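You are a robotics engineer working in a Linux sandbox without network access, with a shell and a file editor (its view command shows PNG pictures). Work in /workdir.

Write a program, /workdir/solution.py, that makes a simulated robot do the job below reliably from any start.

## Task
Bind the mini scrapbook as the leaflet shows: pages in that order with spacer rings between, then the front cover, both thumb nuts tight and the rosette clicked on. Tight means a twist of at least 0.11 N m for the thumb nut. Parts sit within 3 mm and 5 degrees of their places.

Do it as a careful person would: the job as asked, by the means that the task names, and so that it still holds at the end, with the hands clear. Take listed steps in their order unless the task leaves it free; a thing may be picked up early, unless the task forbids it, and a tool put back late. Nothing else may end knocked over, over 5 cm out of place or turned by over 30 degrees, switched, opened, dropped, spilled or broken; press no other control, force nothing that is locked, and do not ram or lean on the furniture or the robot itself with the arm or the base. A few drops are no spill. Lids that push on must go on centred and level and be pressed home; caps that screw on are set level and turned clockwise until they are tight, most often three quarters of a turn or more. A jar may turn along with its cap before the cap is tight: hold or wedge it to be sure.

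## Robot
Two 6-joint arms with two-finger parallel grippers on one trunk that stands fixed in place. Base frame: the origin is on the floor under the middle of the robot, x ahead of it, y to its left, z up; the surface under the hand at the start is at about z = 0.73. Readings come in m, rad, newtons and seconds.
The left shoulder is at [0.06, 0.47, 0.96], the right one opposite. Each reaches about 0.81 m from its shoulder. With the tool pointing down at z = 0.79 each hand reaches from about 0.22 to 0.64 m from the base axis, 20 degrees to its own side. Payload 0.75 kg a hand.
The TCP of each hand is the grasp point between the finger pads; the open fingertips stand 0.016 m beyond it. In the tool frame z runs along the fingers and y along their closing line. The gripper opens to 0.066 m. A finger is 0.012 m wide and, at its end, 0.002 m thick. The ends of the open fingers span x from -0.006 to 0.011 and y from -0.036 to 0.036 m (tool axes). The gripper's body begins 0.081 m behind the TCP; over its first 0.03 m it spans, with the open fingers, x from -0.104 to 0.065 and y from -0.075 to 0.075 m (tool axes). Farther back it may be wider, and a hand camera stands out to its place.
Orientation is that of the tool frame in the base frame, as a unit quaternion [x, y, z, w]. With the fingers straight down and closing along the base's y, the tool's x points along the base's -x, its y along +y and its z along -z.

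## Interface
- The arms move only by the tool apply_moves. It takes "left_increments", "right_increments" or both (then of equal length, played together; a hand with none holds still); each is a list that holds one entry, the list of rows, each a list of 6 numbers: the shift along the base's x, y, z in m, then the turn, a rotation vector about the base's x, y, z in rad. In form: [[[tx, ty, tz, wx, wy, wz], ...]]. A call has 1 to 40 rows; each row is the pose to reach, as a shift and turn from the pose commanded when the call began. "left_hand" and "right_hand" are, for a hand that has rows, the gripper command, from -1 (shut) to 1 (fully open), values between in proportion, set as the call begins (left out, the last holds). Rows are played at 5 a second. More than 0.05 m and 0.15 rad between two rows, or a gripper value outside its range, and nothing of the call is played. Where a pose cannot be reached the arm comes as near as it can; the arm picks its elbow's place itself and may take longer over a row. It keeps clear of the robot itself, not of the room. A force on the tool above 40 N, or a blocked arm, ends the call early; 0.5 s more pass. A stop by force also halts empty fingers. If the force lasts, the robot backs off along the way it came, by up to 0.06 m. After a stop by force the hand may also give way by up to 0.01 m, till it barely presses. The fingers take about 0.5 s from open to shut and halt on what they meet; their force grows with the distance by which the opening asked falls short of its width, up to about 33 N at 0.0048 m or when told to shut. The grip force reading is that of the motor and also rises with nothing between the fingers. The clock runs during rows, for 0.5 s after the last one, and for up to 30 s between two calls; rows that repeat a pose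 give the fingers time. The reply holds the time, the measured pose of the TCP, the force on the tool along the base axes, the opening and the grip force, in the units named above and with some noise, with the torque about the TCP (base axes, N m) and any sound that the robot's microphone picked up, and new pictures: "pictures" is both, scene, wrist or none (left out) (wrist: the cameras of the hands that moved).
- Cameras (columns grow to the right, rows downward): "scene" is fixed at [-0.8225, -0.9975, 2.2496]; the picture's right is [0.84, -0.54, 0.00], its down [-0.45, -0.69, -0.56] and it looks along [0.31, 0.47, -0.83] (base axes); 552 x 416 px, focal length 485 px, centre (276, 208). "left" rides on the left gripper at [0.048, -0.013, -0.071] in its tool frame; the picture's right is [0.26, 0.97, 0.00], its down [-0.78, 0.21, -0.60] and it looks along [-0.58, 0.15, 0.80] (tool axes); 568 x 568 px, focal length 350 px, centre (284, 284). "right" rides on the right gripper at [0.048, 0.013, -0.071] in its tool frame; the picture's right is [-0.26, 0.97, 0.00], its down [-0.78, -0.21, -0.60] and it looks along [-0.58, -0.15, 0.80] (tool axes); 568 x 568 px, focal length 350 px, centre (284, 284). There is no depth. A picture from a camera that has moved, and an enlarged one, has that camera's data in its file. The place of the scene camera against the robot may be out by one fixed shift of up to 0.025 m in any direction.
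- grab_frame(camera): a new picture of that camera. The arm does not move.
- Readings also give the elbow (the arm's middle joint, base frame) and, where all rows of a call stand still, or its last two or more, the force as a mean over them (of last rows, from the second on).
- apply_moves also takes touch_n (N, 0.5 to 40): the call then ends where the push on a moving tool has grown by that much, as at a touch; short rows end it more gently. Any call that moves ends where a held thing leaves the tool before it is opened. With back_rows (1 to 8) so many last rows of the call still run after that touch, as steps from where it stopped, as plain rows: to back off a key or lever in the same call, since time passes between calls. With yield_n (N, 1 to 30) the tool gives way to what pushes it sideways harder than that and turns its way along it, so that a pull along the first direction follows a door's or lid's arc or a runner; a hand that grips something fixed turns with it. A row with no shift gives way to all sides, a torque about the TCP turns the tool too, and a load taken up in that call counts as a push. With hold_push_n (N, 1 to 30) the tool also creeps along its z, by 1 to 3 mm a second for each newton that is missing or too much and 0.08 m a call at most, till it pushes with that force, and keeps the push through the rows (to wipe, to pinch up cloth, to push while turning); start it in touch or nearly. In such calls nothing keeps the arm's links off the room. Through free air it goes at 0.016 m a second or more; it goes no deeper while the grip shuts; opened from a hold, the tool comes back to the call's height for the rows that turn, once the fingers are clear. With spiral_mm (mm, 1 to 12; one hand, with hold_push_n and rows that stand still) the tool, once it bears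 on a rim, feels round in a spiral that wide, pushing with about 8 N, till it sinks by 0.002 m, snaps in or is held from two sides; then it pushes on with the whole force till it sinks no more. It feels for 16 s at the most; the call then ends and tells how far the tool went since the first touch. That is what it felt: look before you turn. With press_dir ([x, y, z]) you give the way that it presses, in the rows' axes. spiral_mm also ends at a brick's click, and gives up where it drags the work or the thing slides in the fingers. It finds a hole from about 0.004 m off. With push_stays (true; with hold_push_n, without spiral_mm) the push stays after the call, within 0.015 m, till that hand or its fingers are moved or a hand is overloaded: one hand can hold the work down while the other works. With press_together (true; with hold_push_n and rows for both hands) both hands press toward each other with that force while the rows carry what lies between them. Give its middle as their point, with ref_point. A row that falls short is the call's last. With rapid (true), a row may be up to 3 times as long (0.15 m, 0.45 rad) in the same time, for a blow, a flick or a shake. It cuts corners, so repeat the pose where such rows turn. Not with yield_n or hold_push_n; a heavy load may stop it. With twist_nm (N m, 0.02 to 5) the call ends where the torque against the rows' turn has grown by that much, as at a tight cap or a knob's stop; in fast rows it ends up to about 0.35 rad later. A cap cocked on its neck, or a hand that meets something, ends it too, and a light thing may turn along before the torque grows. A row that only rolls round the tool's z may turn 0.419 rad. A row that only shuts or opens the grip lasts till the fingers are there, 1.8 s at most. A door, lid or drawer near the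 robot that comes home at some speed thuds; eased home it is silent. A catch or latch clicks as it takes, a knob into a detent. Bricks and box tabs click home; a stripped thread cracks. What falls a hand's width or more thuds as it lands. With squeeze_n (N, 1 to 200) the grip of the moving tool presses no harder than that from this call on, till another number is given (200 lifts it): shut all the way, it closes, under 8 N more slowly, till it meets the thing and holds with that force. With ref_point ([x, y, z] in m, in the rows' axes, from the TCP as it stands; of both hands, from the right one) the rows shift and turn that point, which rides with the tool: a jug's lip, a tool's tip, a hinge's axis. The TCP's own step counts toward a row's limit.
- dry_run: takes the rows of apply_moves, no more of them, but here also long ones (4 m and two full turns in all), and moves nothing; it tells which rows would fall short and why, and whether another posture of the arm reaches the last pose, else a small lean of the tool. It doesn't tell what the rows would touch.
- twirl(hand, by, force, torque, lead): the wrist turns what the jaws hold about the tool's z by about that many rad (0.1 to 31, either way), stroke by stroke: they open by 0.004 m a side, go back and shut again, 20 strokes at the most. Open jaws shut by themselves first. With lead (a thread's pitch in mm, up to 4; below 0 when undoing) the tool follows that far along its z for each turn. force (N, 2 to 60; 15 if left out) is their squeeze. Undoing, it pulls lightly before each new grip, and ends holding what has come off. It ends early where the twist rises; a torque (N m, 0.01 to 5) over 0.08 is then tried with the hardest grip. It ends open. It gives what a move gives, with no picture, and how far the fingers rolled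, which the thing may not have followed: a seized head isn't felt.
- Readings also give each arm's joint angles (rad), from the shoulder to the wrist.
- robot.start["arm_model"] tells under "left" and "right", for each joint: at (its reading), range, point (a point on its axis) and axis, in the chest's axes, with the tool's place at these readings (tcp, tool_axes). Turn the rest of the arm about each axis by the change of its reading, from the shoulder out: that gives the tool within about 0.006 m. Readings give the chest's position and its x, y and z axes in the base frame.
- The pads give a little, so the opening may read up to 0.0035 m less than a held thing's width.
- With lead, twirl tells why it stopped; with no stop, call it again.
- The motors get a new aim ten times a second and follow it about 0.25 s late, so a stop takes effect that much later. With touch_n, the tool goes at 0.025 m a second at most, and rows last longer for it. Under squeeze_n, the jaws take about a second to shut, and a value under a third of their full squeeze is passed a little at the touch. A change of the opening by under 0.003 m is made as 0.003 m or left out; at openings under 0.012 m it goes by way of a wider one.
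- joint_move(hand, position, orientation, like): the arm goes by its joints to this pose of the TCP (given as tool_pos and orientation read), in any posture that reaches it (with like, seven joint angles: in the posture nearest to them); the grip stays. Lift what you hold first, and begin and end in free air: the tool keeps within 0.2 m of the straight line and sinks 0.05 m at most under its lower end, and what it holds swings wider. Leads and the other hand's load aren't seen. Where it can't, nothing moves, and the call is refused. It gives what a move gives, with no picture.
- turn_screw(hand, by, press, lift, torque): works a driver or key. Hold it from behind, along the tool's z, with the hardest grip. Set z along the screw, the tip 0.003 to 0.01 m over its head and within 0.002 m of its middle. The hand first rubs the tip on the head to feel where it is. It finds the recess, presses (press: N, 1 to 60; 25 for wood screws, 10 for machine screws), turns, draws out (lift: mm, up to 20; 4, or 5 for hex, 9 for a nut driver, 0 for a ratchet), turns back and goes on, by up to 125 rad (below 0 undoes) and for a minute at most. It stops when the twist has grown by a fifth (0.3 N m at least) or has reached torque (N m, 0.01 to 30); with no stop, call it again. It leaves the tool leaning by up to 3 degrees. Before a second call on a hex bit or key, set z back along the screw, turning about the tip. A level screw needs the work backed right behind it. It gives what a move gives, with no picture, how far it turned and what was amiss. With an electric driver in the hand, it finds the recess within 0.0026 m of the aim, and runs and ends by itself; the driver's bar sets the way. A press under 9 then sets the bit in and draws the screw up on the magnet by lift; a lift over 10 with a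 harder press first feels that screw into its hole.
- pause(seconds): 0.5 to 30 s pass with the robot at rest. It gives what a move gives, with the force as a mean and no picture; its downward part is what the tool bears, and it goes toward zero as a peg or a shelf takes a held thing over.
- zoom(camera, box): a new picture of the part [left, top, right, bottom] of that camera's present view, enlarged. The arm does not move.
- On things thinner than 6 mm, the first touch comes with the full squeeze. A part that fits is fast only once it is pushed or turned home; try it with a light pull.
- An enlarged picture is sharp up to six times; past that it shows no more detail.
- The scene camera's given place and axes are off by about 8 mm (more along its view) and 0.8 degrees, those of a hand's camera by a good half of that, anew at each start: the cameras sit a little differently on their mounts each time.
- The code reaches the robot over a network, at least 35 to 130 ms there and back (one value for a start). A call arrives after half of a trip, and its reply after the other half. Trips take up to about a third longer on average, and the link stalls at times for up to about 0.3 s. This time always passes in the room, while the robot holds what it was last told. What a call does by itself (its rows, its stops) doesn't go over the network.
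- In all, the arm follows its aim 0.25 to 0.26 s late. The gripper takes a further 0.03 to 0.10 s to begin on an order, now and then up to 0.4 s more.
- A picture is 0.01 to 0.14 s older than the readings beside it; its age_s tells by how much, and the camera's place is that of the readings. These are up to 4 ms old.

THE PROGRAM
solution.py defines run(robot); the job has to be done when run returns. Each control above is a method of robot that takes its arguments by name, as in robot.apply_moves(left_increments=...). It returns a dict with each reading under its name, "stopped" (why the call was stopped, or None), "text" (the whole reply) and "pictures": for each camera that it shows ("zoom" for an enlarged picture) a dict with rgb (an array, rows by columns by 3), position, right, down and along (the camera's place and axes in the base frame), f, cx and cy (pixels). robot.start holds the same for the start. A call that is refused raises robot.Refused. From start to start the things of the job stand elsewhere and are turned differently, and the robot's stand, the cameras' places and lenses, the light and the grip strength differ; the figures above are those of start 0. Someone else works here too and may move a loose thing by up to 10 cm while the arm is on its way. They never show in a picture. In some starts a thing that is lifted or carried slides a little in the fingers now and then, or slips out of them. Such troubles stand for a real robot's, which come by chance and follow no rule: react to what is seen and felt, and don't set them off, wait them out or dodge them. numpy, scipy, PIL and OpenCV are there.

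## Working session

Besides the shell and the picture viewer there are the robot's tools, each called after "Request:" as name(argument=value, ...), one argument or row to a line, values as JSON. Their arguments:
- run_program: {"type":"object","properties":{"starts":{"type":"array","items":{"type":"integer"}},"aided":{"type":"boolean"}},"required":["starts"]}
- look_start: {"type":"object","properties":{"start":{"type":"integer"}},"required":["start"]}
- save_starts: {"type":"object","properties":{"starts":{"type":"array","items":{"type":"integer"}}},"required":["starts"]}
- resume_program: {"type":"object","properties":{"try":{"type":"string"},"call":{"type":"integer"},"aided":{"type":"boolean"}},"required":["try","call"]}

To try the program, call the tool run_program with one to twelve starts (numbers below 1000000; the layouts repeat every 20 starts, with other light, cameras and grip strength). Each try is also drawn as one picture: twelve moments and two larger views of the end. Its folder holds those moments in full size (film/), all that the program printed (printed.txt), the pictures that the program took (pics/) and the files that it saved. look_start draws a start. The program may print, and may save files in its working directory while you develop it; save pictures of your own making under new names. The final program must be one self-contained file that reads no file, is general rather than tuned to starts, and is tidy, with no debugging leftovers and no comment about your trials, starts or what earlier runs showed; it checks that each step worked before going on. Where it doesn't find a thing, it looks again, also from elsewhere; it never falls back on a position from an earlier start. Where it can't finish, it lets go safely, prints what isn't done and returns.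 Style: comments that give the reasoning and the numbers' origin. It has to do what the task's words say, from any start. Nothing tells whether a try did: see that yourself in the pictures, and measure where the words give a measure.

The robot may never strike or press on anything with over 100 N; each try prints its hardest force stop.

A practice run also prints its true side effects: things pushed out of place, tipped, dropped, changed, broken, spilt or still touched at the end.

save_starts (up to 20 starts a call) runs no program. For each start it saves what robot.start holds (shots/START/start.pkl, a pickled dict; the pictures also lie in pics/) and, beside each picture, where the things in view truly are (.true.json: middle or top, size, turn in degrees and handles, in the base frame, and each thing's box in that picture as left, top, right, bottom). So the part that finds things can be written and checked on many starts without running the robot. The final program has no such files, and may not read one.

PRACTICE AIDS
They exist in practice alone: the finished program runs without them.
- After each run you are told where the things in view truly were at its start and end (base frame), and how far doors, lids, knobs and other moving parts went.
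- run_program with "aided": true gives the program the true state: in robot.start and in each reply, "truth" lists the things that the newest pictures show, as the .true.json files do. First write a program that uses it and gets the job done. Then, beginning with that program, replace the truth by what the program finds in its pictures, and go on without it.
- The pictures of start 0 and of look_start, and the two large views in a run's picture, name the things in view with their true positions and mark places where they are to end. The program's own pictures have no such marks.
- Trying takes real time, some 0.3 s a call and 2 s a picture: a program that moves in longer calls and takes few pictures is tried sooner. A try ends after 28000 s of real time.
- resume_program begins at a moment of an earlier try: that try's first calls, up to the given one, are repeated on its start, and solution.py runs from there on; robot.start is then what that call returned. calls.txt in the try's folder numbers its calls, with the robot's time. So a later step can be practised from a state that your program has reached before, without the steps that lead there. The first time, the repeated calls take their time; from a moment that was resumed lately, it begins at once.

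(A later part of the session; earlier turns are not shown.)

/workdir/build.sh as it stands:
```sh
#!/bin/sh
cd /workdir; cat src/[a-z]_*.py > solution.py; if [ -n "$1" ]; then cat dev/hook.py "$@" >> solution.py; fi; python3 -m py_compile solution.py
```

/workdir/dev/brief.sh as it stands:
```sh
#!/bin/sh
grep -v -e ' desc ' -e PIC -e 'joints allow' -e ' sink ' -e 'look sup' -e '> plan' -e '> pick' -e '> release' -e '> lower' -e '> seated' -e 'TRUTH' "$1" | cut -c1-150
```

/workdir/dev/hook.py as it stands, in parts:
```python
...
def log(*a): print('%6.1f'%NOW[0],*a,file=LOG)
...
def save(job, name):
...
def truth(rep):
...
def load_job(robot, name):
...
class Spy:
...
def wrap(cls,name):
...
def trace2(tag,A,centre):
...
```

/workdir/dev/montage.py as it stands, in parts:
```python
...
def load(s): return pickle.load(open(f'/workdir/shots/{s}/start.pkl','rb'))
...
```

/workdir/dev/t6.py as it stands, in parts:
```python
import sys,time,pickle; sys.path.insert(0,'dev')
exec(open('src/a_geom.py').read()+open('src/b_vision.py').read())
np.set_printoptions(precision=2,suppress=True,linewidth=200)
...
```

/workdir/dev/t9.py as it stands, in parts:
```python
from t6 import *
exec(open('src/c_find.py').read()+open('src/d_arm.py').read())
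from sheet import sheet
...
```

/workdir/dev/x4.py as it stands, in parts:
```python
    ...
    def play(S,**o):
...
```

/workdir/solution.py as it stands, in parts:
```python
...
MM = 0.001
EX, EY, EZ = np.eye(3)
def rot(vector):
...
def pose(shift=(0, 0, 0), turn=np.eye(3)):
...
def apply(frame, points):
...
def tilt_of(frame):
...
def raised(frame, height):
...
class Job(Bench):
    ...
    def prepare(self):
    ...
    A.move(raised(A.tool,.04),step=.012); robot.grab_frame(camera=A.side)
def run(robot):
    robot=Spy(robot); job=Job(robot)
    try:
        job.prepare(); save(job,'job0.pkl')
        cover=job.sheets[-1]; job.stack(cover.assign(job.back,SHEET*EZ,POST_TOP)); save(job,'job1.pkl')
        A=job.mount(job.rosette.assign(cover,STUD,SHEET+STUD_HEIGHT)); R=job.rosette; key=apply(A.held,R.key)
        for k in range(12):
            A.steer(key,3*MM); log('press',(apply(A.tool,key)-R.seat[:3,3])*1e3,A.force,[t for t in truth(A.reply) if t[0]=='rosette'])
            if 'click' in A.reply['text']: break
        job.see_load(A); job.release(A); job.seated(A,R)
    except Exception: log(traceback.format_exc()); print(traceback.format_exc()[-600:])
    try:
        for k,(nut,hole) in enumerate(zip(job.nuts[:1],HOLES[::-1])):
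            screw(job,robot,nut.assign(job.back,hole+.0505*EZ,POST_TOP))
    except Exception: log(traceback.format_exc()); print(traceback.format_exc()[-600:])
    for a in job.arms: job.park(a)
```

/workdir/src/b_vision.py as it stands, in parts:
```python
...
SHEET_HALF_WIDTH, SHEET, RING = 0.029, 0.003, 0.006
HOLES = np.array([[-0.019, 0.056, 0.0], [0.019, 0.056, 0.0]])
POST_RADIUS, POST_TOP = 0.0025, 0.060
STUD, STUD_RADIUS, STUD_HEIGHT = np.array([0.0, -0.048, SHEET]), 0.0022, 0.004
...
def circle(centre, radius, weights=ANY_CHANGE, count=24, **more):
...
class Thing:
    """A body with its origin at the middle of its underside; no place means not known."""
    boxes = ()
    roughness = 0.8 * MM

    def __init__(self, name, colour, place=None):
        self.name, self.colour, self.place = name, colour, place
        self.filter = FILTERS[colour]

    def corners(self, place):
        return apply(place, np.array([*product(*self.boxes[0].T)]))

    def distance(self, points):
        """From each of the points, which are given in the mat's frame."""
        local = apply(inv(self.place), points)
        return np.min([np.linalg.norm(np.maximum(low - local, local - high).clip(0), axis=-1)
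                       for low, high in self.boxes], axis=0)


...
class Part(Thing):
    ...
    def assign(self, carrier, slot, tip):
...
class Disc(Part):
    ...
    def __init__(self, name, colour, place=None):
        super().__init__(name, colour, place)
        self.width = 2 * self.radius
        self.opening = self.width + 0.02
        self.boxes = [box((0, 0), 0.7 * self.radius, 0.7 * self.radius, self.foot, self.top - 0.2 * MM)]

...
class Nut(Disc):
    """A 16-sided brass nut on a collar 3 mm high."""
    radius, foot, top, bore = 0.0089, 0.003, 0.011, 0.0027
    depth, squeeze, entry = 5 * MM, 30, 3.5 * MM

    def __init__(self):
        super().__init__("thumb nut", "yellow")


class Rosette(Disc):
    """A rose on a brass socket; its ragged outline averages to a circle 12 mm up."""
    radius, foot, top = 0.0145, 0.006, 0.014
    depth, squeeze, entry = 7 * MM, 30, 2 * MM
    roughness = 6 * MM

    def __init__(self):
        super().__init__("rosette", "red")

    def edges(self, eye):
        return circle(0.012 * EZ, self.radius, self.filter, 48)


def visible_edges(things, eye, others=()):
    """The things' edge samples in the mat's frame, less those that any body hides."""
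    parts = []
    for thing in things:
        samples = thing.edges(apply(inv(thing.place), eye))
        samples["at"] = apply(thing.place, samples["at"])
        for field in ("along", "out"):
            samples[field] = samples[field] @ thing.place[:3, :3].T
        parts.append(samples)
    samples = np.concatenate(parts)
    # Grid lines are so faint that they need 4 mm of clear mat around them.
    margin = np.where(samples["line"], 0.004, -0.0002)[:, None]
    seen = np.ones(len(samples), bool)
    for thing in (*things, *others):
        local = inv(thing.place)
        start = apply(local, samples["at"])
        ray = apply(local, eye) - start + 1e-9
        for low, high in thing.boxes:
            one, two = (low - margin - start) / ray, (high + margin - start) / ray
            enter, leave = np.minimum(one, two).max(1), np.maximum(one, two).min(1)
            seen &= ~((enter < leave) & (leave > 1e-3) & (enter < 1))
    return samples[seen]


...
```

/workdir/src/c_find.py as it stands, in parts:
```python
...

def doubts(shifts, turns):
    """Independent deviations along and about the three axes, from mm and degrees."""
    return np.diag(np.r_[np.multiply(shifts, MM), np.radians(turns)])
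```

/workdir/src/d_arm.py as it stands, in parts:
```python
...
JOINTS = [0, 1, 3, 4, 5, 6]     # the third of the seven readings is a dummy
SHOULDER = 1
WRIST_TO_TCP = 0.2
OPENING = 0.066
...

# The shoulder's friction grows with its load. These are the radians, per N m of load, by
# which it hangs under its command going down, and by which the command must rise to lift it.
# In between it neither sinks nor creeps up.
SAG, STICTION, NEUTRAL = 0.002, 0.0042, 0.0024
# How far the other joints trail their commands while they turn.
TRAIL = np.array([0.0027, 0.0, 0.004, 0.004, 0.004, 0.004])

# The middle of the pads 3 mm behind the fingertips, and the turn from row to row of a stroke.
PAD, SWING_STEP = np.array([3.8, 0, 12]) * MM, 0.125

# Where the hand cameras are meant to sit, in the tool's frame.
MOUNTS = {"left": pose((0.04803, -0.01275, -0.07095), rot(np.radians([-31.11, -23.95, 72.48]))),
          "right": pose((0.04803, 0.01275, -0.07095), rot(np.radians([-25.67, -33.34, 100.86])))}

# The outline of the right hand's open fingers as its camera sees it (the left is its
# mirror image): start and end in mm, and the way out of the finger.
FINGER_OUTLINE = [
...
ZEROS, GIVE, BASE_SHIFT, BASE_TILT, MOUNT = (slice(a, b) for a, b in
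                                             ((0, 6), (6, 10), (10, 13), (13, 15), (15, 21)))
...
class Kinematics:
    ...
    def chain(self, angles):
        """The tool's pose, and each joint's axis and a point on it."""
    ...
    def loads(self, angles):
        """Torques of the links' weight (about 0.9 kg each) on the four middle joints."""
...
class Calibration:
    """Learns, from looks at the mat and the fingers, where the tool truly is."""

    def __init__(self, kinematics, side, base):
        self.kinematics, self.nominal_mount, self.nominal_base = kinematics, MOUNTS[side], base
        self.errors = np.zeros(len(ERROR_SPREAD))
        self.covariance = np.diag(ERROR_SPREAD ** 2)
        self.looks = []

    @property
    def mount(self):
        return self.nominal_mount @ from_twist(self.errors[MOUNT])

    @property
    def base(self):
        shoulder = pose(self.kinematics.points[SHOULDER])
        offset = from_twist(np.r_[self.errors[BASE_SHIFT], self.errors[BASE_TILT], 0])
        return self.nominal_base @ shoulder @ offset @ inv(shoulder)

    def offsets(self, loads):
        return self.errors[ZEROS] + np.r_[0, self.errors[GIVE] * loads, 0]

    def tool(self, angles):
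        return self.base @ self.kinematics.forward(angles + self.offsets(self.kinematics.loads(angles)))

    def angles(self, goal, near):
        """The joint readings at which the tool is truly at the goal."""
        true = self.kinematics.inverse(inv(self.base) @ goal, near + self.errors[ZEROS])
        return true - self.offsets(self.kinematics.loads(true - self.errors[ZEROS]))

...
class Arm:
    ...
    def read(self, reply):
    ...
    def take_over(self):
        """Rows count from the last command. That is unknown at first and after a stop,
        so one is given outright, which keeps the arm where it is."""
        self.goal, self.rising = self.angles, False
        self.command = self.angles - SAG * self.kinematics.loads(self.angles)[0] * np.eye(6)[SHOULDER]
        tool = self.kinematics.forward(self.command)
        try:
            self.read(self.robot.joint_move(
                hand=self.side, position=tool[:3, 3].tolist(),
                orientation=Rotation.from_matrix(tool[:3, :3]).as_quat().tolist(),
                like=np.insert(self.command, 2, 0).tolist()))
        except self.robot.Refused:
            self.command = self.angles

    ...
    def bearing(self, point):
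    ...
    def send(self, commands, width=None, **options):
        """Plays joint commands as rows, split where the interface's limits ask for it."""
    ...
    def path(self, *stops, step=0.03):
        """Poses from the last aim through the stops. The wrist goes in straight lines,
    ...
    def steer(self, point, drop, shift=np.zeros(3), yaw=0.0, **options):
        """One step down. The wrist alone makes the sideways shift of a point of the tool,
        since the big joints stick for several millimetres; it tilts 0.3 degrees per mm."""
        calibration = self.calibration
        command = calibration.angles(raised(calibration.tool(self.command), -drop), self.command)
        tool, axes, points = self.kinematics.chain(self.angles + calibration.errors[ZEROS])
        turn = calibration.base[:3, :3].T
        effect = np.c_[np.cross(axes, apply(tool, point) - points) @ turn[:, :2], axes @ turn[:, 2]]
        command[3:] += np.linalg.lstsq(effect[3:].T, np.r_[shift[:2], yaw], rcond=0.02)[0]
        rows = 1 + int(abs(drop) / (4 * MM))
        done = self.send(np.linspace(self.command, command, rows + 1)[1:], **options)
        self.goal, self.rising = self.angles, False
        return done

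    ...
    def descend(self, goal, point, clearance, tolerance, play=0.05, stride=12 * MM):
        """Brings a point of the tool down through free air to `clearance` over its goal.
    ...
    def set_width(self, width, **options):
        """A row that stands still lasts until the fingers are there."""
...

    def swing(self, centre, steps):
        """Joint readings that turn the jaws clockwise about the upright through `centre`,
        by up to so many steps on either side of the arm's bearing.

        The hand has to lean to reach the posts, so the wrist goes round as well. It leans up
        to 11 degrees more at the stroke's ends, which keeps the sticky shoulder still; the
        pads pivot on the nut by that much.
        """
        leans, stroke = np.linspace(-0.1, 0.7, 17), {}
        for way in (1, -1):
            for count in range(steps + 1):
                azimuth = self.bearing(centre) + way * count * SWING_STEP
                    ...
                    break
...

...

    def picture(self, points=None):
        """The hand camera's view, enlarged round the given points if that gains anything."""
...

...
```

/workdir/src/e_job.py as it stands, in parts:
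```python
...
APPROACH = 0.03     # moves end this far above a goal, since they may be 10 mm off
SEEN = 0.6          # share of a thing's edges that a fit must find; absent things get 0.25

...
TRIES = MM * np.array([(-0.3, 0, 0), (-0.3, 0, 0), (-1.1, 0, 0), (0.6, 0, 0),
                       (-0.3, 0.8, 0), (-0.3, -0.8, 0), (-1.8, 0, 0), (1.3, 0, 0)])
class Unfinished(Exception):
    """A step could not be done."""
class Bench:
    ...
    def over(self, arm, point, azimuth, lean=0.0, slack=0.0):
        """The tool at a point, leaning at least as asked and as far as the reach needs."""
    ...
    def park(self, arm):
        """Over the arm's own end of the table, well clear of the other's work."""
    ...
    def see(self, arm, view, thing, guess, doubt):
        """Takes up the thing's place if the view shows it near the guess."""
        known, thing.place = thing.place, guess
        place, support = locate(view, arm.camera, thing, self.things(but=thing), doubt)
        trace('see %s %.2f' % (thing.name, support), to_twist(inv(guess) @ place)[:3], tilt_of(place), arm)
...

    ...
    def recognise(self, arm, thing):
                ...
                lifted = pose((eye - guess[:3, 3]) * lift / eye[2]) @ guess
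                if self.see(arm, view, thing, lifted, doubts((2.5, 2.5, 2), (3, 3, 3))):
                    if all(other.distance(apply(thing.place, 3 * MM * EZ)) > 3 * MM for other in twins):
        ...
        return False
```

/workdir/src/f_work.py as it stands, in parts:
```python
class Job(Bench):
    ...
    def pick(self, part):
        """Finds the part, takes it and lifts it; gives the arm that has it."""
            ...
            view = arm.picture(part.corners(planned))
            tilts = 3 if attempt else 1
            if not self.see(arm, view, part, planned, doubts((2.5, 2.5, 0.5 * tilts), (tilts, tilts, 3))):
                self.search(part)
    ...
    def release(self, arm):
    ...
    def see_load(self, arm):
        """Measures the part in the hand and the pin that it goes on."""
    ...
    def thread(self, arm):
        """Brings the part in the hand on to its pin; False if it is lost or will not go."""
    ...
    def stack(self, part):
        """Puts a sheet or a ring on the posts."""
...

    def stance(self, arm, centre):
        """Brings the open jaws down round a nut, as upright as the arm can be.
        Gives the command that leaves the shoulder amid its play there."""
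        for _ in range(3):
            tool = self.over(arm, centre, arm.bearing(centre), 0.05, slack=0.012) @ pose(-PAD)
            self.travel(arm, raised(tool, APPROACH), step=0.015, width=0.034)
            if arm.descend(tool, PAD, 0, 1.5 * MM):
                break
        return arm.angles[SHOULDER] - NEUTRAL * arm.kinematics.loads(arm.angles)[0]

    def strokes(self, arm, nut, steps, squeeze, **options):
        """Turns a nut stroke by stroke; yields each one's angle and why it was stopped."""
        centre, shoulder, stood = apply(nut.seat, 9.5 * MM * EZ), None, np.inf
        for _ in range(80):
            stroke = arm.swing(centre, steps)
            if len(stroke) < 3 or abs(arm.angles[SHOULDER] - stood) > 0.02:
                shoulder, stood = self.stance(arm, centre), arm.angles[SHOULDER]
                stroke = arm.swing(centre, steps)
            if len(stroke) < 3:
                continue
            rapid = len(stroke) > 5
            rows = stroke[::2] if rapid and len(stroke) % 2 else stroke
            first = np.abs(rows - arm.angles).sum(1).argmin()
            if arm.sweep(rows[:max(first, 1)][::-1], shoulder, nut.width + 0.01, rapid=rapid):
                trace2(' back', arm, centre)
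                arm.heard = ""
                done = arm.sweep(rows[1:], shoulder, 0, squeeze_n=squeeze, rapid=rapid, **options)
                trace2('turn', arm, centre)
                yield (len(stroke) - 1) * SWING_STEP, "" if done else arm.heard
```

```bash
cd /workdir && for s in 1 6 15; do echo == $s; dev/brief.sh runs/026_start$s/log.txt | grep -e turn -e FIRM -e 'T 0' -e stance | awk 'NR<8 || /FIRM/ || f{print; if(/FIRM/)f=1}' | head -44; done
```

```text
== 1
 220.1 > stance right 
 234.5 turn -0.2 -1.0 z-2.2 az -14 lean 13 w 16.5 g 9 tw -0.02 e [  4 -25  -4  -5   1   8] [(447, -19, 809, -81, 1)]
 241.2 turn -0.5 -0.1 z-1.7 az -14 lean 13 w 16.5 g 8 tw 0.02 e [  4 -25  -1 -10   2  12] [(447, -19, 809, 144, 1)]
 248.2 turn -0.2 -0.7 z-2.4 az -14 lean 14 w 16.5 g 8 tw 0.01 e [  3 -23  -7  -5   6   9] [(448, -19, 808, 9, 0)]
 255.0 turn -1.3 -0.6 z-2.7 az -14 lean 14 w 16.2 g 10 tw 0.03 e [  3 -23  -4  -9   2   4] [(447, -19, 809, -127, 2)]
 262.0 turn -0.6 -0.7 z-2.5 az -14 lean 14 w 16.2 g 10 tw 0.00 e [  4 -22  -6  -8   4   8] [(447, -19, 808, 99, 1)]
 268.6 turn -0.9 -0.9 z-3.6 az -14 lean 14 w 16.5 g 10 tw -0.02 e [  3 -23  -5  -8   4   7] [(447, -19, 807, -36, 0)]
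 344.0 FIRM
 344.0 > stance right 
 358.9 turn -1.4 -0.7 z-4.1 az 38 lean 5 w 15.8 g 25 tw -0.02 e [  0 -19  -4   1   4   1] [(447, -19, 804, 60, 0)]
 363.5 turn -2.1 -1.1 z-2.6 az 61 lean 5 w 16.8 g 25 tw -0.04 e [  0 -19  -2   0   1   3] [(447, -19, 804, 60, 0)]
 363.5 T 0.05 stops 2 still 1 k 1
 364.7 > stance right 
 377.1 turn -1.9 -1.2 z-3.9 az 36 lean 5 w 15.8 g 25 tw 0.18 e [  3 -26  -7  -2   8  18] [(448, -19, 804, 59, 0)]
 381.8 turn -2.4 -1.0 z-3.1 az 36 lean 5 w 15.8 g 25 tw 0.15 e [  3 -23 -11  -4   8  17] [(447, -19, 804, 59, 0)]
 386.4 turn -2.7 0.5 z-3.5 az 59 lean 5 w 16.8 g 25 tw -0.01 e [  1 -23   2  -3  -1   4] [(446, -19, 805, 63, 1)]
 390.1 turn -1.8 -0.9 z-2.5 az 36 lean 5 w 15.8 g 25 tw 0.16 e [  1 -28   3   2  -2  12] [(447, -19, 805, 59, 1)]
 396.1 turn -0.6 -1.3 z-2.5 az 36 lean 6 w 15.8 g 25 tw 0.03 e [  0 -19  -5   2   7  -1] [(448, -19, 804, 59, 0)]
 396.1 T 0.08 stops 2 still 2 k 4
 397.3 > stance right 
 409.2 turn -2.0 -0.5 z-4.5 az 36 lean 5 w 15.8 g 26 tw 0.10 e [  2 -30  -1  -2   3  16] [(446, -19, 805, 59, 1)]
 413.7 turn -1.2 -1.1 z-1.4 az 36 lean 5 w 15.8 g 25 tw 0.15 e [  3 -28  -4   0   5  16] [(447, -19, 804, 59, 0)]
 418.2 turn -1.3 -1.4 z-1.2 az 36 lean 5 w 15.8 g 25 tw 0.12 e [  3 -24  -9  -1   9  17] [(448, -19, 804, 59, 0)]
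 418.2 T 0.11 stops 0 still 2 k 2
== 6
 207.9 > stance right 
 221.1 turn -0.8 0.2 z-4.5 az 7 lean 30 w 16.3 g 9 tw -0.01 e [  2 -32   4  -7  -1   4] [(547, -19, 811, 30, 1)]
 226.1 turn 1.6 0.7 z5.6 az 7 lean 30 w 17.4 g 9 tw -0.03 e [  7 -28  15 -20 -10  21] [(549, -18, 815, -39, 2)]
 231.2 turn 1.3 0.3 z4.1 az 7 lean 30 w 16.6 g 8 tw -0.01 e [  7 -26  16 -19 -12  17] [(549, -19, 815, -105, 1)]
 236.2 turn 1.8 1.0 z4.9 az 7 lean 30 w 17.4 g 9 tw 0.01 e [  7 -22  13 -19  -6  18] [(549, -18, 814, -172, 1)]
 241.3 turn 0.4 0.2 z0.1 az 7 lean 30 w 16.3 g 9 tw -0.01 e [  7 -21   5 -19  -2  19] [(547, -19, 812, 120, 1)]
 246.4 turn 0.9 0.8 z0.6 az 7 lean 31 w 17.4 g 10 tw 0.01 e [  6 -23  13 -20  -5  23] [(547, -18, 811, 55, 1)]
 373.8 FIRM
 373.8 > stance right 
 386.8 turn -1.4 0.0 z-1.5 az 29 lean 23 w 16.6 g 33 tw -0.01 e [  3 -27   3  -9   0  12] [(547, -19, 805, 162, 1)]
 391.1 turn -2.7 -1.0 z-1.6 az 29 lean 22 w 15.5 g 33 tw 0.01 e [  4 -27   2  -7  -8  14] [(549, -19, 808, 139, 0)]
 395.7 turn -1.1 -0.6 z-0.3 az 29 lean 23 w 16.6 g 33 tw 0.00 e [  4 -25   0  -6   1  11] [(547, -19, 804, 111, 0)]
 400.9 turn -2.6 0.2 z-2.0 az 29 lean 23 w 15.9 g 33 tw 0.04 e [ -1 -20  -8   1   7  -1] [(546, -19, 805, 96, 1)]
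 405.7 turn -3.0 0.9 z-4.2 az 55 lean 23 w 16.6 g 33 tw 0.01 e [  0 -20  -9  -3  10   3] [(546, -19, 804, 93, 0)]
 405.7 T 0.05 stops 2 still 1 k 4
 406.9 > stance right 
 417.6 turn -4.1 0.7 z-6.9 az 53 lean 23 w 16.6 g 33 tw 0.04 e [  1 -22  -1  -3   2   5] [(546, -19, 804, 90, 0)]
 421.5 turn -2.4 -0.3 z-3.3 az 54 lean 23 w 16.6 g 32 tw 0.06 e [  1 -20  -5  -3   6   3] [(547, -19, 804, 90, 1)]
 421.5 T 0.08 stops 2 still 1 k 1
 422.6 > stance right 
 434.5 turn -2.7 0.5 z-5.2 az 56 lean 23 w 16.6 g 33 tw -0.03 e [  0 -23   1   0   0   2] [(546, -19, 804, 90, 0)]
 438.1 turn -1.6 0.7 z-1.3 az 54 lean 23 w 16.6 g 33 tw 0.03 e [  0 -18  -9   0   9   2] [(546, -19, 804, 90, 0)]
 438.1 T 0.11 stops 2 still 1 k 1
 439.3 > stance right 
 450.8 turn -0.8 0.0 z-3.6 az 53 lean 23 w 16.6 g 33 tw 0.12 e [  1 -19  -5  -3   5   7] [(547, -19, 804, 89, 0)]
 454.7 turn -3.8 0.1 z-4.7 az 54 lean 23 w 16.6 g 33 tw -0.01 e [  2 -19  -7  -4   4   7] [(546, -19, 804, 89, 0)]
 454.7 T 0.14 stops 2 still 1 k 1
 455.9 > stance right 
 467.3 turn -2.9 0.5 z-5.3 az 53 lean 23 w 16.6 g 33 tw 0.02 e [  1 -20  -5  -3   6   5] [(546, -19, 804, 90, 0)]
 471.2 turn -3.0 0.5 z-4.8 az 52 lean 22 w 16.6 g 33 tw 0.05 e [  0 -20  -5  -1   5   5] [(546, -19, 804, 90, 0)]
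 471.2 T 0.18 stops 2 still 1 k 1
 472.4 > stance right 
 484.1 turn -2.6 -0.5 z-1.9 az 29 lean 23 w 16.3 g 33 tw -0.01 e [  3 -22  -8  -7   3  10] [(547, -20, 805, 88, 1)]
 488.6 turn -2.4 -0.7 z-4.0 az 29 lean 23 w 16.3 g 33 tw 0.02 e [  4 -22  -7  -9   5   9] [(548, -19, 804, 87, 0)]
 493.0 turn -1.9 -0.9 z-3.0 az 29 lean 23 w 16.3 g 33 tw -0.00 e [  4 -19 -11  -6  10   9] [(548, -19, 804, 87, 0)]
 493.0 T 0.25 stops 0 still 2 k 2
== 15
 213.7 > stance left 
 226.3 turn -2.3 0.1 z-4.1 az -77 lean 28 w 16.2 g 9 tw -0.03 e [ -1 -24 -11   6   5  -2] [(546, 32, 810, 36, 1)]
 232.1 turn -1.5 -0.1 z-4.6 az -77 lean 29 w 16.2 g 8 tw -0.07 e [ -1 -22 -16   1  12   4] [(547, 30, 811, -9, 1)]
 237.6 turn -1.8 0.5 z-3.4 az -77 lean 28 w 16.2 g 9 tw -0.02 e [ -2 -23  -2  11  -1  -4] [(547, 32, 811, -55, 1)]
 243.4 turn -0.8 -0.0 z-3.0 az -77 lean 28 w 16.4 g 8 tw -0.02 e [ -4 -23  -6  11   5  -4] [(546, 31, 811, -100, 1)]
 248.6 turn -1.1 0.3 z-4.1 az -77 lean 29 w 17.5 g 9 tw 0.02 e [ -1 -21 -12   1  11  -3] [(547, 31, 808, -161, 0)]
 254.0 turn -2.0 0.6 z-3.7 az -77 lean 28 w 16.4 g 9 tw -0.01 e [ -3 -18 -12  14   9 -13] [(547, 32, 808, 127, 1)]
 389.2 FIRM
 389.2 > stance left 
 401.5 turn -3.2 0.6 z-3.9 az -56 lean 22 w 15.7 g 33 tw -0.00 e [ -1 -23 -12   6   7  -6] [(548, 31, 805, -169, 0)]
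 405.5 turn -3.8 0.5 z-4.8 az -55 lean 22 w 16.6 g 33 tw -0.03 e [ -3 -19 -18  12  10 -12] [(547, 31, 805, 162, 0)]
 409.8 turn -3.2 0.8 z-3.5 az -55 lean 22 w 16.0 g 32 tw 0.00 e [ -2 -20  -2  10  -3 -14] [(548, 30, 806, 138, 1)]
 414.2 turn -2.6 1.6 z-2.9 az -55 lean 22 w 15.8 g 33 tw -0.05 e [ -2 -18  -7  13   6 -14] [(549, 31, 805, 107, 1)]
 418.8 turn -4.2 1.3 z-6.4 az -55 lean 22 w 16.6 g 33 tw -0.02 e [ -1 -16 -17  11  11 -11] [(549, 31, 805, 78, 0)]
 423.6 turn -4.4 1.5 z-5.9 az -55 lean 22 w 15.7 g 33 tw 0.01 e [ -1 -15 -14  12   7 -10] [(549, 31, 805, 50, 0)]
 428.1 turn -3.3 2.6 z-5.1 az -55 lean 22 w 15.8 g 33 tw -0.00 e [  1 -14 -14   9  12 -12] [(550, 31, 805, 20, 2)]
 432.5 turn -3.2 1.3 z-4.4 az -55 lean 22 w 16.7 g 33 tw -0.05 e [  0 -14  -7   6   4  -7] [(548, 31, 805, -8, 0)]
 436.9 turn -2.8 1.8 z-2.8 az -55 lean 22 w 15.7 g 33 tw -0.01 e [  0 -10 -12   7   9 -10] [(549, 31, 804, -35, 1)]
 441.4 turn -3.9 2.5 z-6.1 az -55 lean 22 w 15.7 g 33 tw -0.04 e [  1  -9 -17   7  13  -7] [(550, 31, 805, -69, 2)]
 447.7 turn -6.4 3.0 z-9.6 az -55 lean 22 w 0.0 g 26 tw -0.03 e [  0 -20  -4  -3   3   2] [(556, 28, 811, -102, 9)]
 452.2 turn -1.6 0.6 z-3.5 az -56 lean 23 w 15.7 g 33 tw -0.04 e [ -1 -11  -9   3  13  -2] [(548, 31, 804, -125, 0)]
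 456.4 turn -3.1 0.9 z-4.2 az -56 lean 22 w 16.4 g 33 tw -0.03 e [ -1 -14  -2   7  -1  -5] [(548, 31, 805, -155, 1)]
 461.6 turn -1.1 1.9 z-0.7 az -55 lean 23 w 16.7 g 33 tw -0.09 e [  0 -11  -3   7   8  -8] [(549, 31, 804, 177, 1)]
 466.8 turn -2.9 1.5 z-3.6 az -56 lean 22 w 15.7 g 33 tw -0.05 e [  0 -11  -6   8   4  -4] [(549, 31, 804, 149, 1)]
 471.9 turn -3.5 1.8 z-5.4 az -56 lean 22 w 16.6 g 32 tw -0.06 e [  1 -12  -9   4   6  -1] [(549, 31, 804, 120, 1)]
 477.7 turn -2.7 1.2 z-3.6 az -52 lean 22 w 15.7 g 33 tw -0.07 e [ -1 -19  -6   3   5  -3] [(549, 31, 804, 105, 0)]
 477.7 T 0.05 stops 2 still 0 k 16
 478.9 > stance left 
 489.8 turn -2.4 0.4 z-2.9 az -29 lean 22 w 16.7 g 33 tw -0.02 e [  0 -19  -7   1   4  -5] [(548, 31, 804, 103, 1)]
 493.8 turn 0.7 0.4 z-1.4 az -31 lean 23 w 16.6 g 33 tw -0.06 e [  0 -20  -2   0   1  -2] [(549, 31, 804, 94, 1)]
 493.8 T 0.08 stops 2 still 0 k 1
 494.9 > stance left 
 505.4 turn -2.4 0.5 z-2.7 az -29 lean 22 w 16.0 g 33 tw 0.02 e [ -1 -19  -7   3   3  -4] [(549, 31, 804, 92, 1)]
 509.1 turn 0.4 0.2 z-2.3 az -27 lean 23 w 16.0 g 33 tw -0.02 e [ -1 -21  -1   4   1  -7] [(549, 31, 804, 92, 0)]
 509.1 T 0.11 stops 2 still 1 k 1
 510.1 > stance left 
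 521.8 turn -1.2 0.2 z-1.6 az -27 lean 22 w 16.0 g 33 tw 0.01 e [  0 -22   1   0  -1  -2] [(549, 31, 804, 92, 0)]
 525.5 turn -0.4 0.2 z-1.6 az -28 lean 23 w 16.0 g 33 tw 0.01 e [  0 -20  -2   0   1   0] [(549, 31, 804, 92, 0)]
 525.5 T 0.14 stops 2 still 1 k 1
 526.7 > stance left 
 537.9 turn -1.4 0.4 z-1.8 az -28 lean 22 w 16.0 g 33 tw 0.09 e [ -1 -23   3   3  -3  -8] [(549, 31, 804, 92, 1)]
 541.7 turn 0.2 0.3 z-2.3 az -29 lean 23 w 16.2 g 33 tw 0.09 e [  0 -16 -11   1  10  -5] [(549, 31, 804, 92, 0)]
 541.7 T 0.18 stops 2 still 1 k 1
 542.8 > stance left 
```

```bash
cd /workdir && dev/brief.sh runs/026_start0/log.txt | sed -n '1,82p'; cat runs/026_start0/printed.txt
```

```text
  53.3 > stack front cover
  53.3   plan left lean 17 at [  0. 190.   7.] yaw 0
  57.0    l see front cover 0.94 [ 0.1 -0.2 -0.3] 0.2 
  63.8   width 0.0 -> 57.6 force 19.3
  63.8    l see front cover 0.90 [ 1.  -1.3  0.3] 0.5 
  65.4 > thread left
  67.8    l see front cover 0.80 [-0.   0.1  0. ] 0.4 
  67.8    l see back cover 0.84 [0.4 0.1 0.1] 0.1 
  77.6    l see front cover 0.92 [-0.3  0.1 -2.4] 2.6 
  77.6    l see back cover 0.80 [ 0.3 -0.   0.2] 0.1 
  77.6    l in [ 0.8  0.1 -4.5] 0.0 [ 2.5 -1.9  2.9]
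  77.6 < thread True
  90.7   width 66.0 -> 66.0 force 0.1
  93.5    l see front cover 0.73 [-0.4 -0.4 -1.3] 0.2 
  93.5    l see back cover 0.95 [0.2 0.1 0. ] 0.0 
  93.5 < seated True
  93.5 > mount rosette
  93.5 > search rosette
  99.8    r see rosette 1.00 [ 0.8 -0.2 -2.9] 1.3 
  99.8   plan right lean 6 at [-74.9 -62.4  -2.9] yaw 52
 102.3    r see rosette 0.98 [ 1.1 -0.   1.3] 1.7 
 109.3   width 0.0 -> 16.8 force 29.7
 110.9   width 41.0 -> 40.8 force 0.0
 112.3   plan right lean 6 at [-74.2 -61.5  -1.5] yaw 52
 114.1    r see rosette 0.98 [ 0.2 -0.6  0.1] 2.0 
 120.2   width 0.0 -> 16.4 force 33.0
 121.8   width 41.0 -> 41.2 force 0.0
 123.2   plan right lean 6 at [-73.6 -61.8  -1.4] yaw 52
 125.0    r see rosette 1.00 [-0.3  0.6 -0.1] 2.0 
 132.2   width 0.0 -> 16.4 force 32.8
 133.9   width 41.0 -> 41.2 force 0.1
 135.3   plan right lean 6 at [-74.3 -61.6  -1.6] yaw 52
 137.1    r see rosette 0.98 [-0.1 -0.3 -0.1] 2.1 
 144.6   width 0.0 -> 16.4 force 33.0
 145.8   width 41.0 -> 41.6 force 0.1
 147.2   plan right lean 6 at [-74.1 -61.9  -1.6] yaw 52
 149.0    r see rosette 0.98 [0.5 1.1 0.1] 2.0 
 155.7   width 0.0 -> 15.6 force 33.3
 157.3   width 41.0 -> 40.8 force 0.0
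 158.7   plan right lean 6 at [-74.7 -60.8  -1.6] yaw 52
 160.6    r see rosette 0.82 [ -1.2  18.  -13.7] 48.4 
 160.6   plan right lean 6 at [-89.7 -50.8 -15.3] yaw 54
 163.7    r see rosette 0.89 [56.1  4.5  7.8] 61.2 
 163.7   plan right lean 6 at [-60.8  -2.6  -7.5] yaw 55
 166.5    r see rosette 0.00 [-0. -0.  0.] 0.0 
 166.5 > search rosette
 169.1    r see rosette 0.55 [ 4.1 -2.   1.9] 27.6 
 169.1    r see rosette 0.57 [-2.2 -3.   0. ] 3.4 
 169.1    r see rosette 0.53 [ 6.  13.2  2.5] 25.3 
 169.1    r see rosette 0.53 [ 4.7 13.5  1.9] 24.8 
 169.1    r see rosette 0.63 [-2.8  1.9 -1.7] 35.4 
 169.1 Traceback (most recent call last):
  File "solution.py", line 1636, in run
    A=job.mount(job.rosette.assign(cover,STUD,SHEET+STUD_HEIGHT)); R=job.rosette; key=apply(A.held,R.key)
  File "solution.py", line 1600, in g
    log('>',name,*[getattr(x,'name',getattr(x,'side','')) for x in a]); r=f(self,*a,**k)
                                                                          ~^^^^^^^^^^^^^
  File "solution.py", line 1476, in mount
    arm = self.pick(part)
  File "solution.py", line 1600, in g
    log('>',name,*[getattr(x,'name',getattr(x,'side','')) for x in a]); r=f(self,*a,**k)
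                                                                          ~^^^^^^^^^^^^^
  File "solution.py", line 1310, in pick
    raise Unfinished(f"the {part.name} could not be picked up")
sol.Unfinished: the rosette could not be picked up

 169.1 > mount thumb nut
 169.1 > search thumb nut
 172.3    r see thumb nut 0.96 [ 0.2  1.4 -1.3] 2.6 
 172.3   plan left lean 16 at [-92.4   7.8  -1.3] yaw -60
 178.4    l see thumb nut 0.95 [ 0.2 -0.5  1.3] 0.1 
 185.2   width 0.0 -> 16.8 force 32.6
 185.2    l see thumb nut 1.00 [-0.1 -0.2 -0. ] 0.2 
 186.7 > thread left
 189.1    l see thumb nut 1.00 [-0.  -0.  -0.1] 0.6 
 189.1    l see back cover 0.87 [0.1 0.1 0.2] 0.0 
 197.0    l see thumb nut 0.96 [ 0. -0. -0.] 0.5 
 197.0    l see back cover 0.79 [0.6 0.1 0.1] 0.0 
 197.0    l in [-0.   0.2 -3.4] 0.0 [ 2.5 -2.3  3.6]
 197.0 < thread True
 198.9   width 29.8 -> 29.6 force 0.0
 198.9 > stance left 
[getattr(x,'name',getattr(x,'side','')) for x in a]); r=f(self,*a,**k)
                                                                          ~^^^^^^^^^^^^^
  File "solution.py", line 1476, in mount
    arm = self.pick(part)
  File "solution.py", line 1600, in g
    log('>',name,*[getattr(x,'name',getattr(x,'side','')) for x in a]); r=f(self,*a,**k)
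                                                                          ~^^^^^^^^^^^^^
  File "solution.py", line 1310, in pick
    raise Unfinished(f"the {part.name} could not be picked up")
sol.Unfinished: the rosette could not be picked up
```

```bash
cd /workdir && cp -r src dev/src_s5 && python3 - <<'EOF'
import re
def sub(path, old, new, count=1):
    s=open(path).read(); assert s.count(old)>=1, (path, old[:60]); assert count!=1 or s.count(old)==1,(path,old[:60],s.count(old))
    open(path,'w').write(s.replace(old,new))
def between(path, a, b, new):
    s=open(path).read(); i=s.index(a); j=s.index(b,i) if b else len(s); open(path,'w').write(s[:i]+new+s[j:])
D='src/d_arm.py'
sub(D,'''SHOULDER = 1
''','''SHOULDER, ELBOW = 1, 2
''')
between(D,"# The shoulder's friction grows","# Where the hand cameras",'''# The shoulder's friction grows with its load. These are the radians, per N m of load, by
# which it hangs under its command going down, and by which the command must rise to lift it.
SAG, STICTION = 0.002, 0.0042
# At this lag per N m, shoulder and elbow neither sink nor creep up.
NEUTRAL = 0.0015
# How far the light joints trail their commands while they turn.
TRAIL = np.array([0.0027, 0.0, 0.0, 0.004, 0.004, 0.004])
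# N m for each radian by which a joint's command leads it.
STIFFNESS = np.array([300, 300, 200, 40, 40, 40])

# The middle of the pads, 3 mm behind the fingertips.
PAD = np.array([3.8, 0, 12]) * MM
# The jaws square up a nut's 16 flats as they close, so strokes count in whole flats.
FLAT = 2 * np.pi / 16

''')
sub(D,'''    def angles(self, goal, near):''','''    def effects(self, angles, point):
        """The twist of a point of the tool for a turn of each joint, one in a row."""
        tool, axes, points = self.kinematics.chain(angles + self.errors[ZEROS])
        turn = self.base[:3, :3].T
        return np.c_[np.cross(axes, apply(tool, point) - points) @ turn, axes @ turn]

    def angles(self, goal, near):''')
sub(D,'''        self.command = self.angles - SAG * self.kinematics.loads(self.angles)[0] * np.eye(6)[SHOULDER]
''','''        self.command = self.neutral
''')
sub(D,'''    @property
    def tool(self):
        return self.calibration.tool(self.angles)
''','''    @property
    def neutral(self):
        """The command that leaves the arm where it is."""
        return self.angles - NEUTRAL * np.r_[0, self.kinematics.loads(self.angles)[:2], 0, 0, 0]

    @property
    def tool(self):
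        return self.calibration.tool(self.angles)
''')
sub(D,'''        tool, axes, points = self.kinematics.chain(self.angles + calibration.errors[ZEROS])
        turn = calibration.base[:3, :3].T
        effect = np.c_[np.cross(axes, apply(tool, point) - points) @ turn[:, :2], axes @ turn[:, 2]]
        command[3:] += np.linalg.lstsq(effect[3:].T, np.r_[shift[:2], yaw], rcond=0.02)[0]
''','''        effect = calibration.effects(self.angles, point)[3:, [0, 1, 5]]
        command[3:] += np.linalg.lstsq(effect.T, np.r_[shift[:2], yaw], rcond=0.02)[0]
''')
between(D,"    def swing(self","    def picture(self",'''    def press(self, point, force):
        """Bears straight down with a point of the tool, harder and harder, until it clicks.

        A command that simply lay lower would also push outward, by two thirds as much, and
        tip the book. So each joint leads by just what its share of the push needs.
        """
        lead = -self.calibration.effects(self.angles, point)[:, 2] / STIFFNESS
        rest, self.heard = self.neutral, ""
        for push in np.arange(6, force + 1, 3):
            moved = self.send([rest + push * lead] * 2)
            trace3(push, point, self)
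            if "click" in self.heard or not moved:
                break
        self.send(np.linspace(self.command, self.neutral, 4))
        self.goal = self.angles
        return "click" in self.heard

    def pivot(self, angles, centre, azimuth):
        """Puts the pads over `centre`, level and facing that way, by waist and wrist alone."""
        free, angles = [0, 3, 4, 5], angles.copy()
        across = np.c_[EZ, rot(azimuth * EZ) @ EX]
        for _ in range(5):
            tool, effect = self.calibration.tool(angles), self.calibration.effects(angles, PAD)[free]
            miss = np.r_[(apply(tool, PAD) - centre)[:2], tool[:3, 1] @ across]
            effect = np.c_[effect[:, :2], np.cross(effect[:, 3:], tool[:3, 1]) @ across]
            angles[free] -= np.linalg.solve(effect.T, miss).clip(-0.4, 0.4)
        return angles

    def swing(self, centre, flats, rise):
        """Joint readings that turn the jaws clockwise about `centre`, by up to so many flats.

        The sticky shoulder and elbow stay still. A hand that has to lean then leans more
        toward the stroke's ends, and the stroke stops where that lifts the pads by `rise`.
        """
        middle = self.bearing(centre)
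        stroke = [self.pivot(self.angles, centre, middle)]
        for count in range(1, flats + 1):
            # 2 % more makes up for the wrist's play.
            ends = [self.pivot(stroke[end], centre, middle + way * 0.51 * count * FLAT)
                    for end, way in ((0, 1), (-1, -1))]
            height = max(apply(self.calibration.tool(end), PAD)[2] for end in ends)
            if count > 1 and height > centre[2] + rise:
                break
            stroke = [ends[0], *stroke, ends[1]]
        return np.array(stroke)

    def sweep(self, stroke, held, width, **options):
        """Works the jaws and then plays a stroke, with the shoulder's and elbow's commands held."""
        commands = stroke + TRAIL * np.sign(np.diff(stroke, axis=0, prepend=[self.angles]))
        commands[:, [SHOULDER, ELBOW]] = held[[SHOULDER, ELBOW]]
        self.heard = ""
        done = self.send([self.command] * 2 + list(commands), width, **options)
        self.goal = self.angles
        return done

''')
B='src/b_vision.py'
sub(B,'''    radius, foot, top, bore = 0.0089, 0.003, 0.011, 0.0027
''','''    radius, foot, top, bore = 0.0089, 0.003, 0.011, 0.0027
    pitch, travel = 0.0008, 0.0048
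''')
between(B,"class Rosette(Disc):","def visible_edges",'''class Rosette(Disc):
    """A rose on a brass socket; its ragged outline averages to a circle 12 mm up."""
    radius, foot, top = 0.0145, 0.006, 0.014
    depth, squeeze, entry = 7 * MM, 30, 2 * MM
    roughness = 6 * MM
    shows_depth = False

    def __init__(self):
        super().__init__("rosette", "red")
        self.width = 0.0185     # the petals give way, so the jaws close on the core

    def edges(self, eye):
        return circle(0.012 * EZ, self.radius, self.filter, 48)


''')
sub(B,'''    roughness = 0.8 * MM

''','''    roughness = 0.8 * MM    # how far its outline strays from the model's
    shows_depth = True      # whether its edges tell its height and tilt

''')
sub(B,"self.opening = self.width + 0.02","self.opening = self.width + 0.02 - 0.009 * (not self.shows_depth)")
F='src/f_work.py'
between(F,"    def stance(self",None,'''    def stance(self, arm, centre):
        """Brings the open jaws down round a nut, as upright as the arm can be."""
        for _ in range(3):
            tool = self.over(arm, centre, arm.bearing(centre), 0.04, slack=0.012) @ pose(-PAD)
            self.travel(arm, raised(tool, APPROACH), step=0.015, width=0.034)
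            if arm.descend(tool, PAD, 0.5 * MM, 1.5 * MM):
                break

    def strokes(self, arm, nut, flats, squeeze, most, **options):
        """Turns a nut stroke by stroke, and yields the flats by which each one went round.

        The pads work 7 mm over the cover, which their lowest corner clears by 2 mm.
        """
        centre, held, misses = apply(nut.seat, 7 * MM * EZ), None, 0
        for _ in range(most):
            stroke = arm.swing(centre, flats, 5 * MM)
            drift = apply(arm.calibration.tool(stroke[len(stroke) // 2]), PAD)[2] - centre[2]
            if misses or not -2.5 * MM < drift < 2.5 * MM:
                self.stance(arm, centre)
                stroke, held = arm.swing(centre, flats, 5 * MM), None
            held = arm.neutral if held is None else held
            rows, rapid = stroke[::2] if len(stroke) > 7 else stroke, flats > 1
            nearest = np.abs(rows - arm.angles).sum(1).argmin()
            if not arm.sweep(rows[:max(nearest, 1)][::-1], held, nut.width + 0.01, rapid=rapid):
                continue
            trace2(' back', arm, centre)
            arm.sweep(rows[1:], held, 0, squeeze_n=squeeze, rapid=rapid, **options)
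            trace2('turn', arm, centre)
            misses = 0 if abs(arm.width - nut.width) < 4.5 * MM else misses + 1
            if misses > 2:
                return
            if not misses:
                yield len(stroke) // 2

    def run_down(self, arm, nut, height):
        """Long strokes in a grip so light that it only slips once the nut bears."""
        flats = 16 * height / nut.pitch
        for turned in self.strokes(arm, nut, 7, 10, 110):
            flats -= turned
            if flats < 0:
                return

    def tighten(self, arm, nut):
        """Short strokes in the hardest grip: first to the seat, then three past 0.11 N m.

        A weak hand's pads slip at 0.16 N m, too early for the stop that allows for the
        joints' friction, so the plain reading at a stroke's end counts as well.
        """
        for twist, needed, most in ((0.06, 1, 24), (0.13, 3, 8)):
            for _ in self.strokes(arm, nut, 1, 60, most, twist_nm=twist):
                needed -= "torque grew" in arm.heard or arm.twist > TIGHT
                if not needed:
                    break
            else:
                return False
        return True

    def screw(self, nut):
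        """Puts a nut on its post and makes it tight."""
        seated = None
        for _ in range(4):
            if seated is None:
                arm = self.mount(nut)
                self.release(arm)
                nut.place = raised(nut.seat, nut.travel)
            self.run_down(arm, nut, np.clip((nut.place - nut.seat)[2, 3], nut.pitch, nut.travel))
            tight = self.tighten(arm, nut)
            arm.set_width(nut.width + 0.012)
            seated = self.seated(arm, nut, np.radians(6))
            if tight and seated:
                return
        raise Unfinished("a thumb nut would not come tight")
''')
E='src/e_job.py'
sub(E,"SEEN = 0.6 ","TIGHT = 0.11        # N m, as the task has it\nSEEN = 0.6 ")
sub(E,'''        known, thing.place = thing.place, guess
''','''        known, thing.place = thing.place, guess
''')
sub(E,'''                if self.see(arm, view, thing, lifted, doubts((2.5, 2.5, 2), (3, 3, 3))):''',
'''                if self.see(arm, view, thing, lifted, lying(thing, 2, 3)):''')
sub(F,'''            tilts = 3 if attempt else 1
            if not self.see(arm, view, part, planned, doubts((2.5, 2.5, 0.5 * tilts), (tilts, tilts, 3))):''',
'''            if not self.see(arm, view, part, planned, lying(part, *((1.5, 3) if attempt else (0.5, 1)))):''')
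open('src/c_find.py','a').write('''
''')
between('src/c_find.py',"def doubts(",None,'''def doubts(shifts, turns):
    """Independent deviations along and about the three axes, from mm and degrees."""
    return np.diag(np.r_[np.multiply(shifts, MM), np.radians(turns)])


def lying(thing, height, tilt):
    """The doubts about a thing that lies somewhere near a guess."""
    height, tilt = np.multiply((height, tilt), thing.shows_depth)
    return doubts((2.5, 2.5, height), (tilt, tilt, 3))


''')
open('dev/hook.py','a').write('''
def trace3(push,point,A):
    T=A.tool; J=A.calibration.effects(A.angles,np.zeros(3)); W=np.r_[A.force,A.reply[A.side+'_moment']]
    W=np.r_[A.calibration.base[:3,:3]@W[:3],A.calibration.base[:3,:3]@W[3:]]
    log('press',push,apply(T,point)*1e3,'F',A.force,'e',np.round((A.command-A.angles)*1e3).astype(int),'tau',np.round(J@W,2).tolist(),'w %.1f'%(A.width*1e3),[(np.round(np.array(t[1])*1e3).astype(int).tolist(),t[3]) for t in truth(A.reply) if t[0] in('rosette','cover')])
for _n in ('run_down',): wrap(Job,_n)
''')
open('dev/x8.py','w').write('''def run(robot):
    robot=Spy(robot); job=Job(robot)
    try:
        job.prepare(); save(job,'job0.pkl')
        cover=job.sheets[-1]; job.stack(cover.assign(job.back,SHEET*EZ,POST_TOP)); save(job,'job1.pkl')
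        R=job.rosette.assign(cover,STUD,SHEET+STUD_HEIGHT); R.entry=2*MM
        A=job.pick(R); save(job,'job2.pkl')
        global TRIES
        T0=TRIES; TRIES=TRIES[:3]; ok=job.thread(A); TRIES=T0
        robot.grab_frame(camera=A.side)
        log('clicked',A.press(apply(A.held,R.key),33))
        job.see_load(A); job.release(A); job.seated(A,R)
    except Exception: log(traceback.format_exc()); print(traceback.format_exc()[-600:])
    try:
        for k,(nut,hole) in enumerate(zip(job.nuts,HOLES[::-1])):
            job.screw(nut.assign(job.back,hole+.0505*EZ,POST_TOP))
    except Exception: log(traceback.format_exc()); print(traceback.format_exc()[-600:])
    for a in job.arms: job.park(a)
''')
EOF
./build.sh dev/x8.py && cat > dev/t20.py <<'EOF'
import sys,os,pickle,time; os.chdir('/tmp'); sys.path.insert(0,'/workdir')
import solution as S, numpy as np
for s in (0,1,6):
    job=S.load_job(None,'/workdir/runs/026_start%d/job1.pkl'%s)
    for A in job.arms:
      for hole in S.HOLES:
        c=S.JIG+hole+.058*S.EZ
        tool=job.over(A,c,A.bearing(c),.04,slack=.012)@S.pose(-S.PAD)
        A.angles=A.calibration.angles(tool,np.array([A.bearing(c),.5,1.3,0,1.2,0]))
        t=time.time(); st=A.swing(c,7,.005); t=time.time()-t
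        print(s,A.side,'lean %.0f'%(180-np.degrees(S.tilt_of(tool))),len(st)//2,'%.2fs'%t,[np.round((S.apply(A.calibration.tool(q),S.PAD)-c)*1e3,1).tolist() for q in st[[0,len(st)//2,-1]]],np.round(st[0]-st[-1],2).tolist(), np.round(st[[0,-1],5],2).tolist())
EOF
python3 dev/t20.py
```

```text
0 right lean 16 3 0.02s [[-0.0, 0.0, 4.1], [0.0, 0.0, 0.0], [0.0, -0.0, 3.9]] [-0.13, 0.0, 0.0, 0.46, 0.0, -1.46] [-0.69, 0.77]
0 right lean 23 2 0.02s [[0.0, 0.0, 3.4], [-0.0, -0.0, 0.0], [0.0, 0.0, 3.2]] [-0.12, 0.0, 0.0, 0.44, 0.0, -1.08] [-0.49, 0.58]
0 left lean 5 6 0.04s [[-0.0, -0.0, 3.6], [0.0, 0.0, 0.0], [0.0, 0.0, 3.0]] [0.13, 0.0, 0.0, -0.4, 0.0, 2.61] [1.3, -1.31]
0 left lean 11 4 0.03s [[0.0, 0.0, 4.6], [0.0, 0.0, 0.0], [-0.0, -0.0, 4.1]] [0.14, 0.0, 0.0, -0.47, 0.0, 1.87] [0.93, -0.94]
1 right lean 2 7 0.04s [[0.0, 0.0, 2.5], [0.0, 0.0, -0.0], [-0.0, 0.0, 2.4]] [-0.11, 0.0, 0.0, 0.35, 0.0, -3.01] [-1.53, 1.48]
1 right lean 5 6 0.04s [[-0.0, -0.0, 3.3], [-0.0, 0.0, -0.0], [-0.0, -0.0, 3.2]] [-0.13, 0.0, 0.0, 0.4, 0.0, -2.61] [-1.33, 1.28]
1 left lean 6 5 0.03s [[0.0, 0.0, 1.8], [0.0, 0.0, 0.0], [-0.0, -0.0, 2.1]] [0.1, 0.0, 0.0, -0.31, -0.0, 2.17] [1.0, -1.17]
1 left lean 11 4 0.03s [[0.0, -0.0, 4.1], [0.0, -0.0, 0.0], [-0.0, -0.0, 4.6]] [0.14, 0.0, 0.0, -0.47, -0.0, 1.86] [0.85, -1.01]
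6 right lean 16 3 0.02s [[0.0, -0.0, 4.0], [-0.0, 0.0, -0.0], [-0.0, 0.0, 4.0]] [-0.13, 0.0, 0.0, 0.47, 0.0, -1.48] [-0.84, 0.64]
6 right lean 22 2 0.02s [[0.0, -0.0, 3.0], [0.0, -0.0, -0.0], [-0.0, 0.0, 2.9]] [-0.11, 0.0, 0.0, 0.41, 0.0, -1.04] [-0.62, 0.42]
6 left lean 22 2 0.02s [[0.0, -0.0, 3.0], [-0.0, 0.0, 0.0], [0.0, -0.0, 2.9]] [0.11, 0.0, 0.0, -0.42, 0.0, 1.06] [0.56, -0.49]
6 left lean 28 1 0.01s [[-0.0, -0.0, 1.2], [-0.0, -0.0, 0.0], [0.0, 0.0, 1.1]] [0.06, 0.0, 0.0, -0.27, 0.0, 0.57] [0.32, -0.25]
```

```bash
cd /workdir && python3 - <<'EOF'
def sub(path, old, new, count=1):
    s=open(path).read(); assert s.count(old)==count,(path,old[:60],s.count(old))
    open(path,'w').write(s.replace(old,new))
F='src/f_work.py'
sub(F,'''    def stance(self, arm, centre):
        """Brings the open jaws down round a nut, as upright as the arm can be."""
        for _ in range(3):
            tool = self.over(arm, centre, arm.bearing(centre), 0.04, slack=0.012) @ pose(-PAD)
            self.travel(arm, raised(tool, APPROACH), step=0.015, width=0.034)
''','''    def stance(self, arm, nut):
        """Brings the open jaws down round a nut, as upright as the arm can be."""
        for _ in range(3):
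            tool = self.over(arm, nut.waist, arm.bearing(nut.waist), 0.04, slack=0.012) @ pose(-PAD)
            self.travel(arm, raised(tool, APPROACH), step=0.02, width=0.034)
''')
sub(F,'''        """Turns a nut stroke by stroke, and yields the flats by which each one went round.

        The pads work 7 mm over the cover, which their lowest corner clears by 2 mm.
        """
        centre, held, misses = apply(nut.seat, 7 * MM * EZ), None, 0
''','''        """Turns a nut stroke by stroke, and yields the flats by which each one went round."""
        centre, held, misses = nut.waist, arm.neutral, 0
''')
sub(F,'''                self.stance(arm, centre)
                stroke, held = arm.swing(centre, flats, 5 * MM), None
            held = arm.neutral if held is None else held
''','''                self.stance(arm, nut)
                stroke, held = arm.swing(centre, flats, 5 * MM), arm.neutral
''')
sub(F,'''        seated = None
        for _ in range(4):
            if seated is None:
                arm = self.mount(nut)
                self.release(arm)
                nut.place = raised(nut.seat, nut.travel)
''','''        arm, seated = self.nearest(nut.waist), None
        for _ in range(4):
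            if seated is None:
                self.release(self.mount(nut))
                nut.place = raised(nut.seat, nut.travel)
            self.stance(arm, nut)
''')
B='src/b_vision.py'
sub(B,'''        super().__init__("thumb nut", "yellow")
''','''        super().__init__("thumb nut", "yellow")

    @property
    def waist(self):
        """Where the pads turn it; their lowest corner then clears the cover by 2 mm."""
        return apply(self.seat, 7 * MM * EZ)
''')
EOF
./build.sh dev/x8.py
```

```text
(no output)
```

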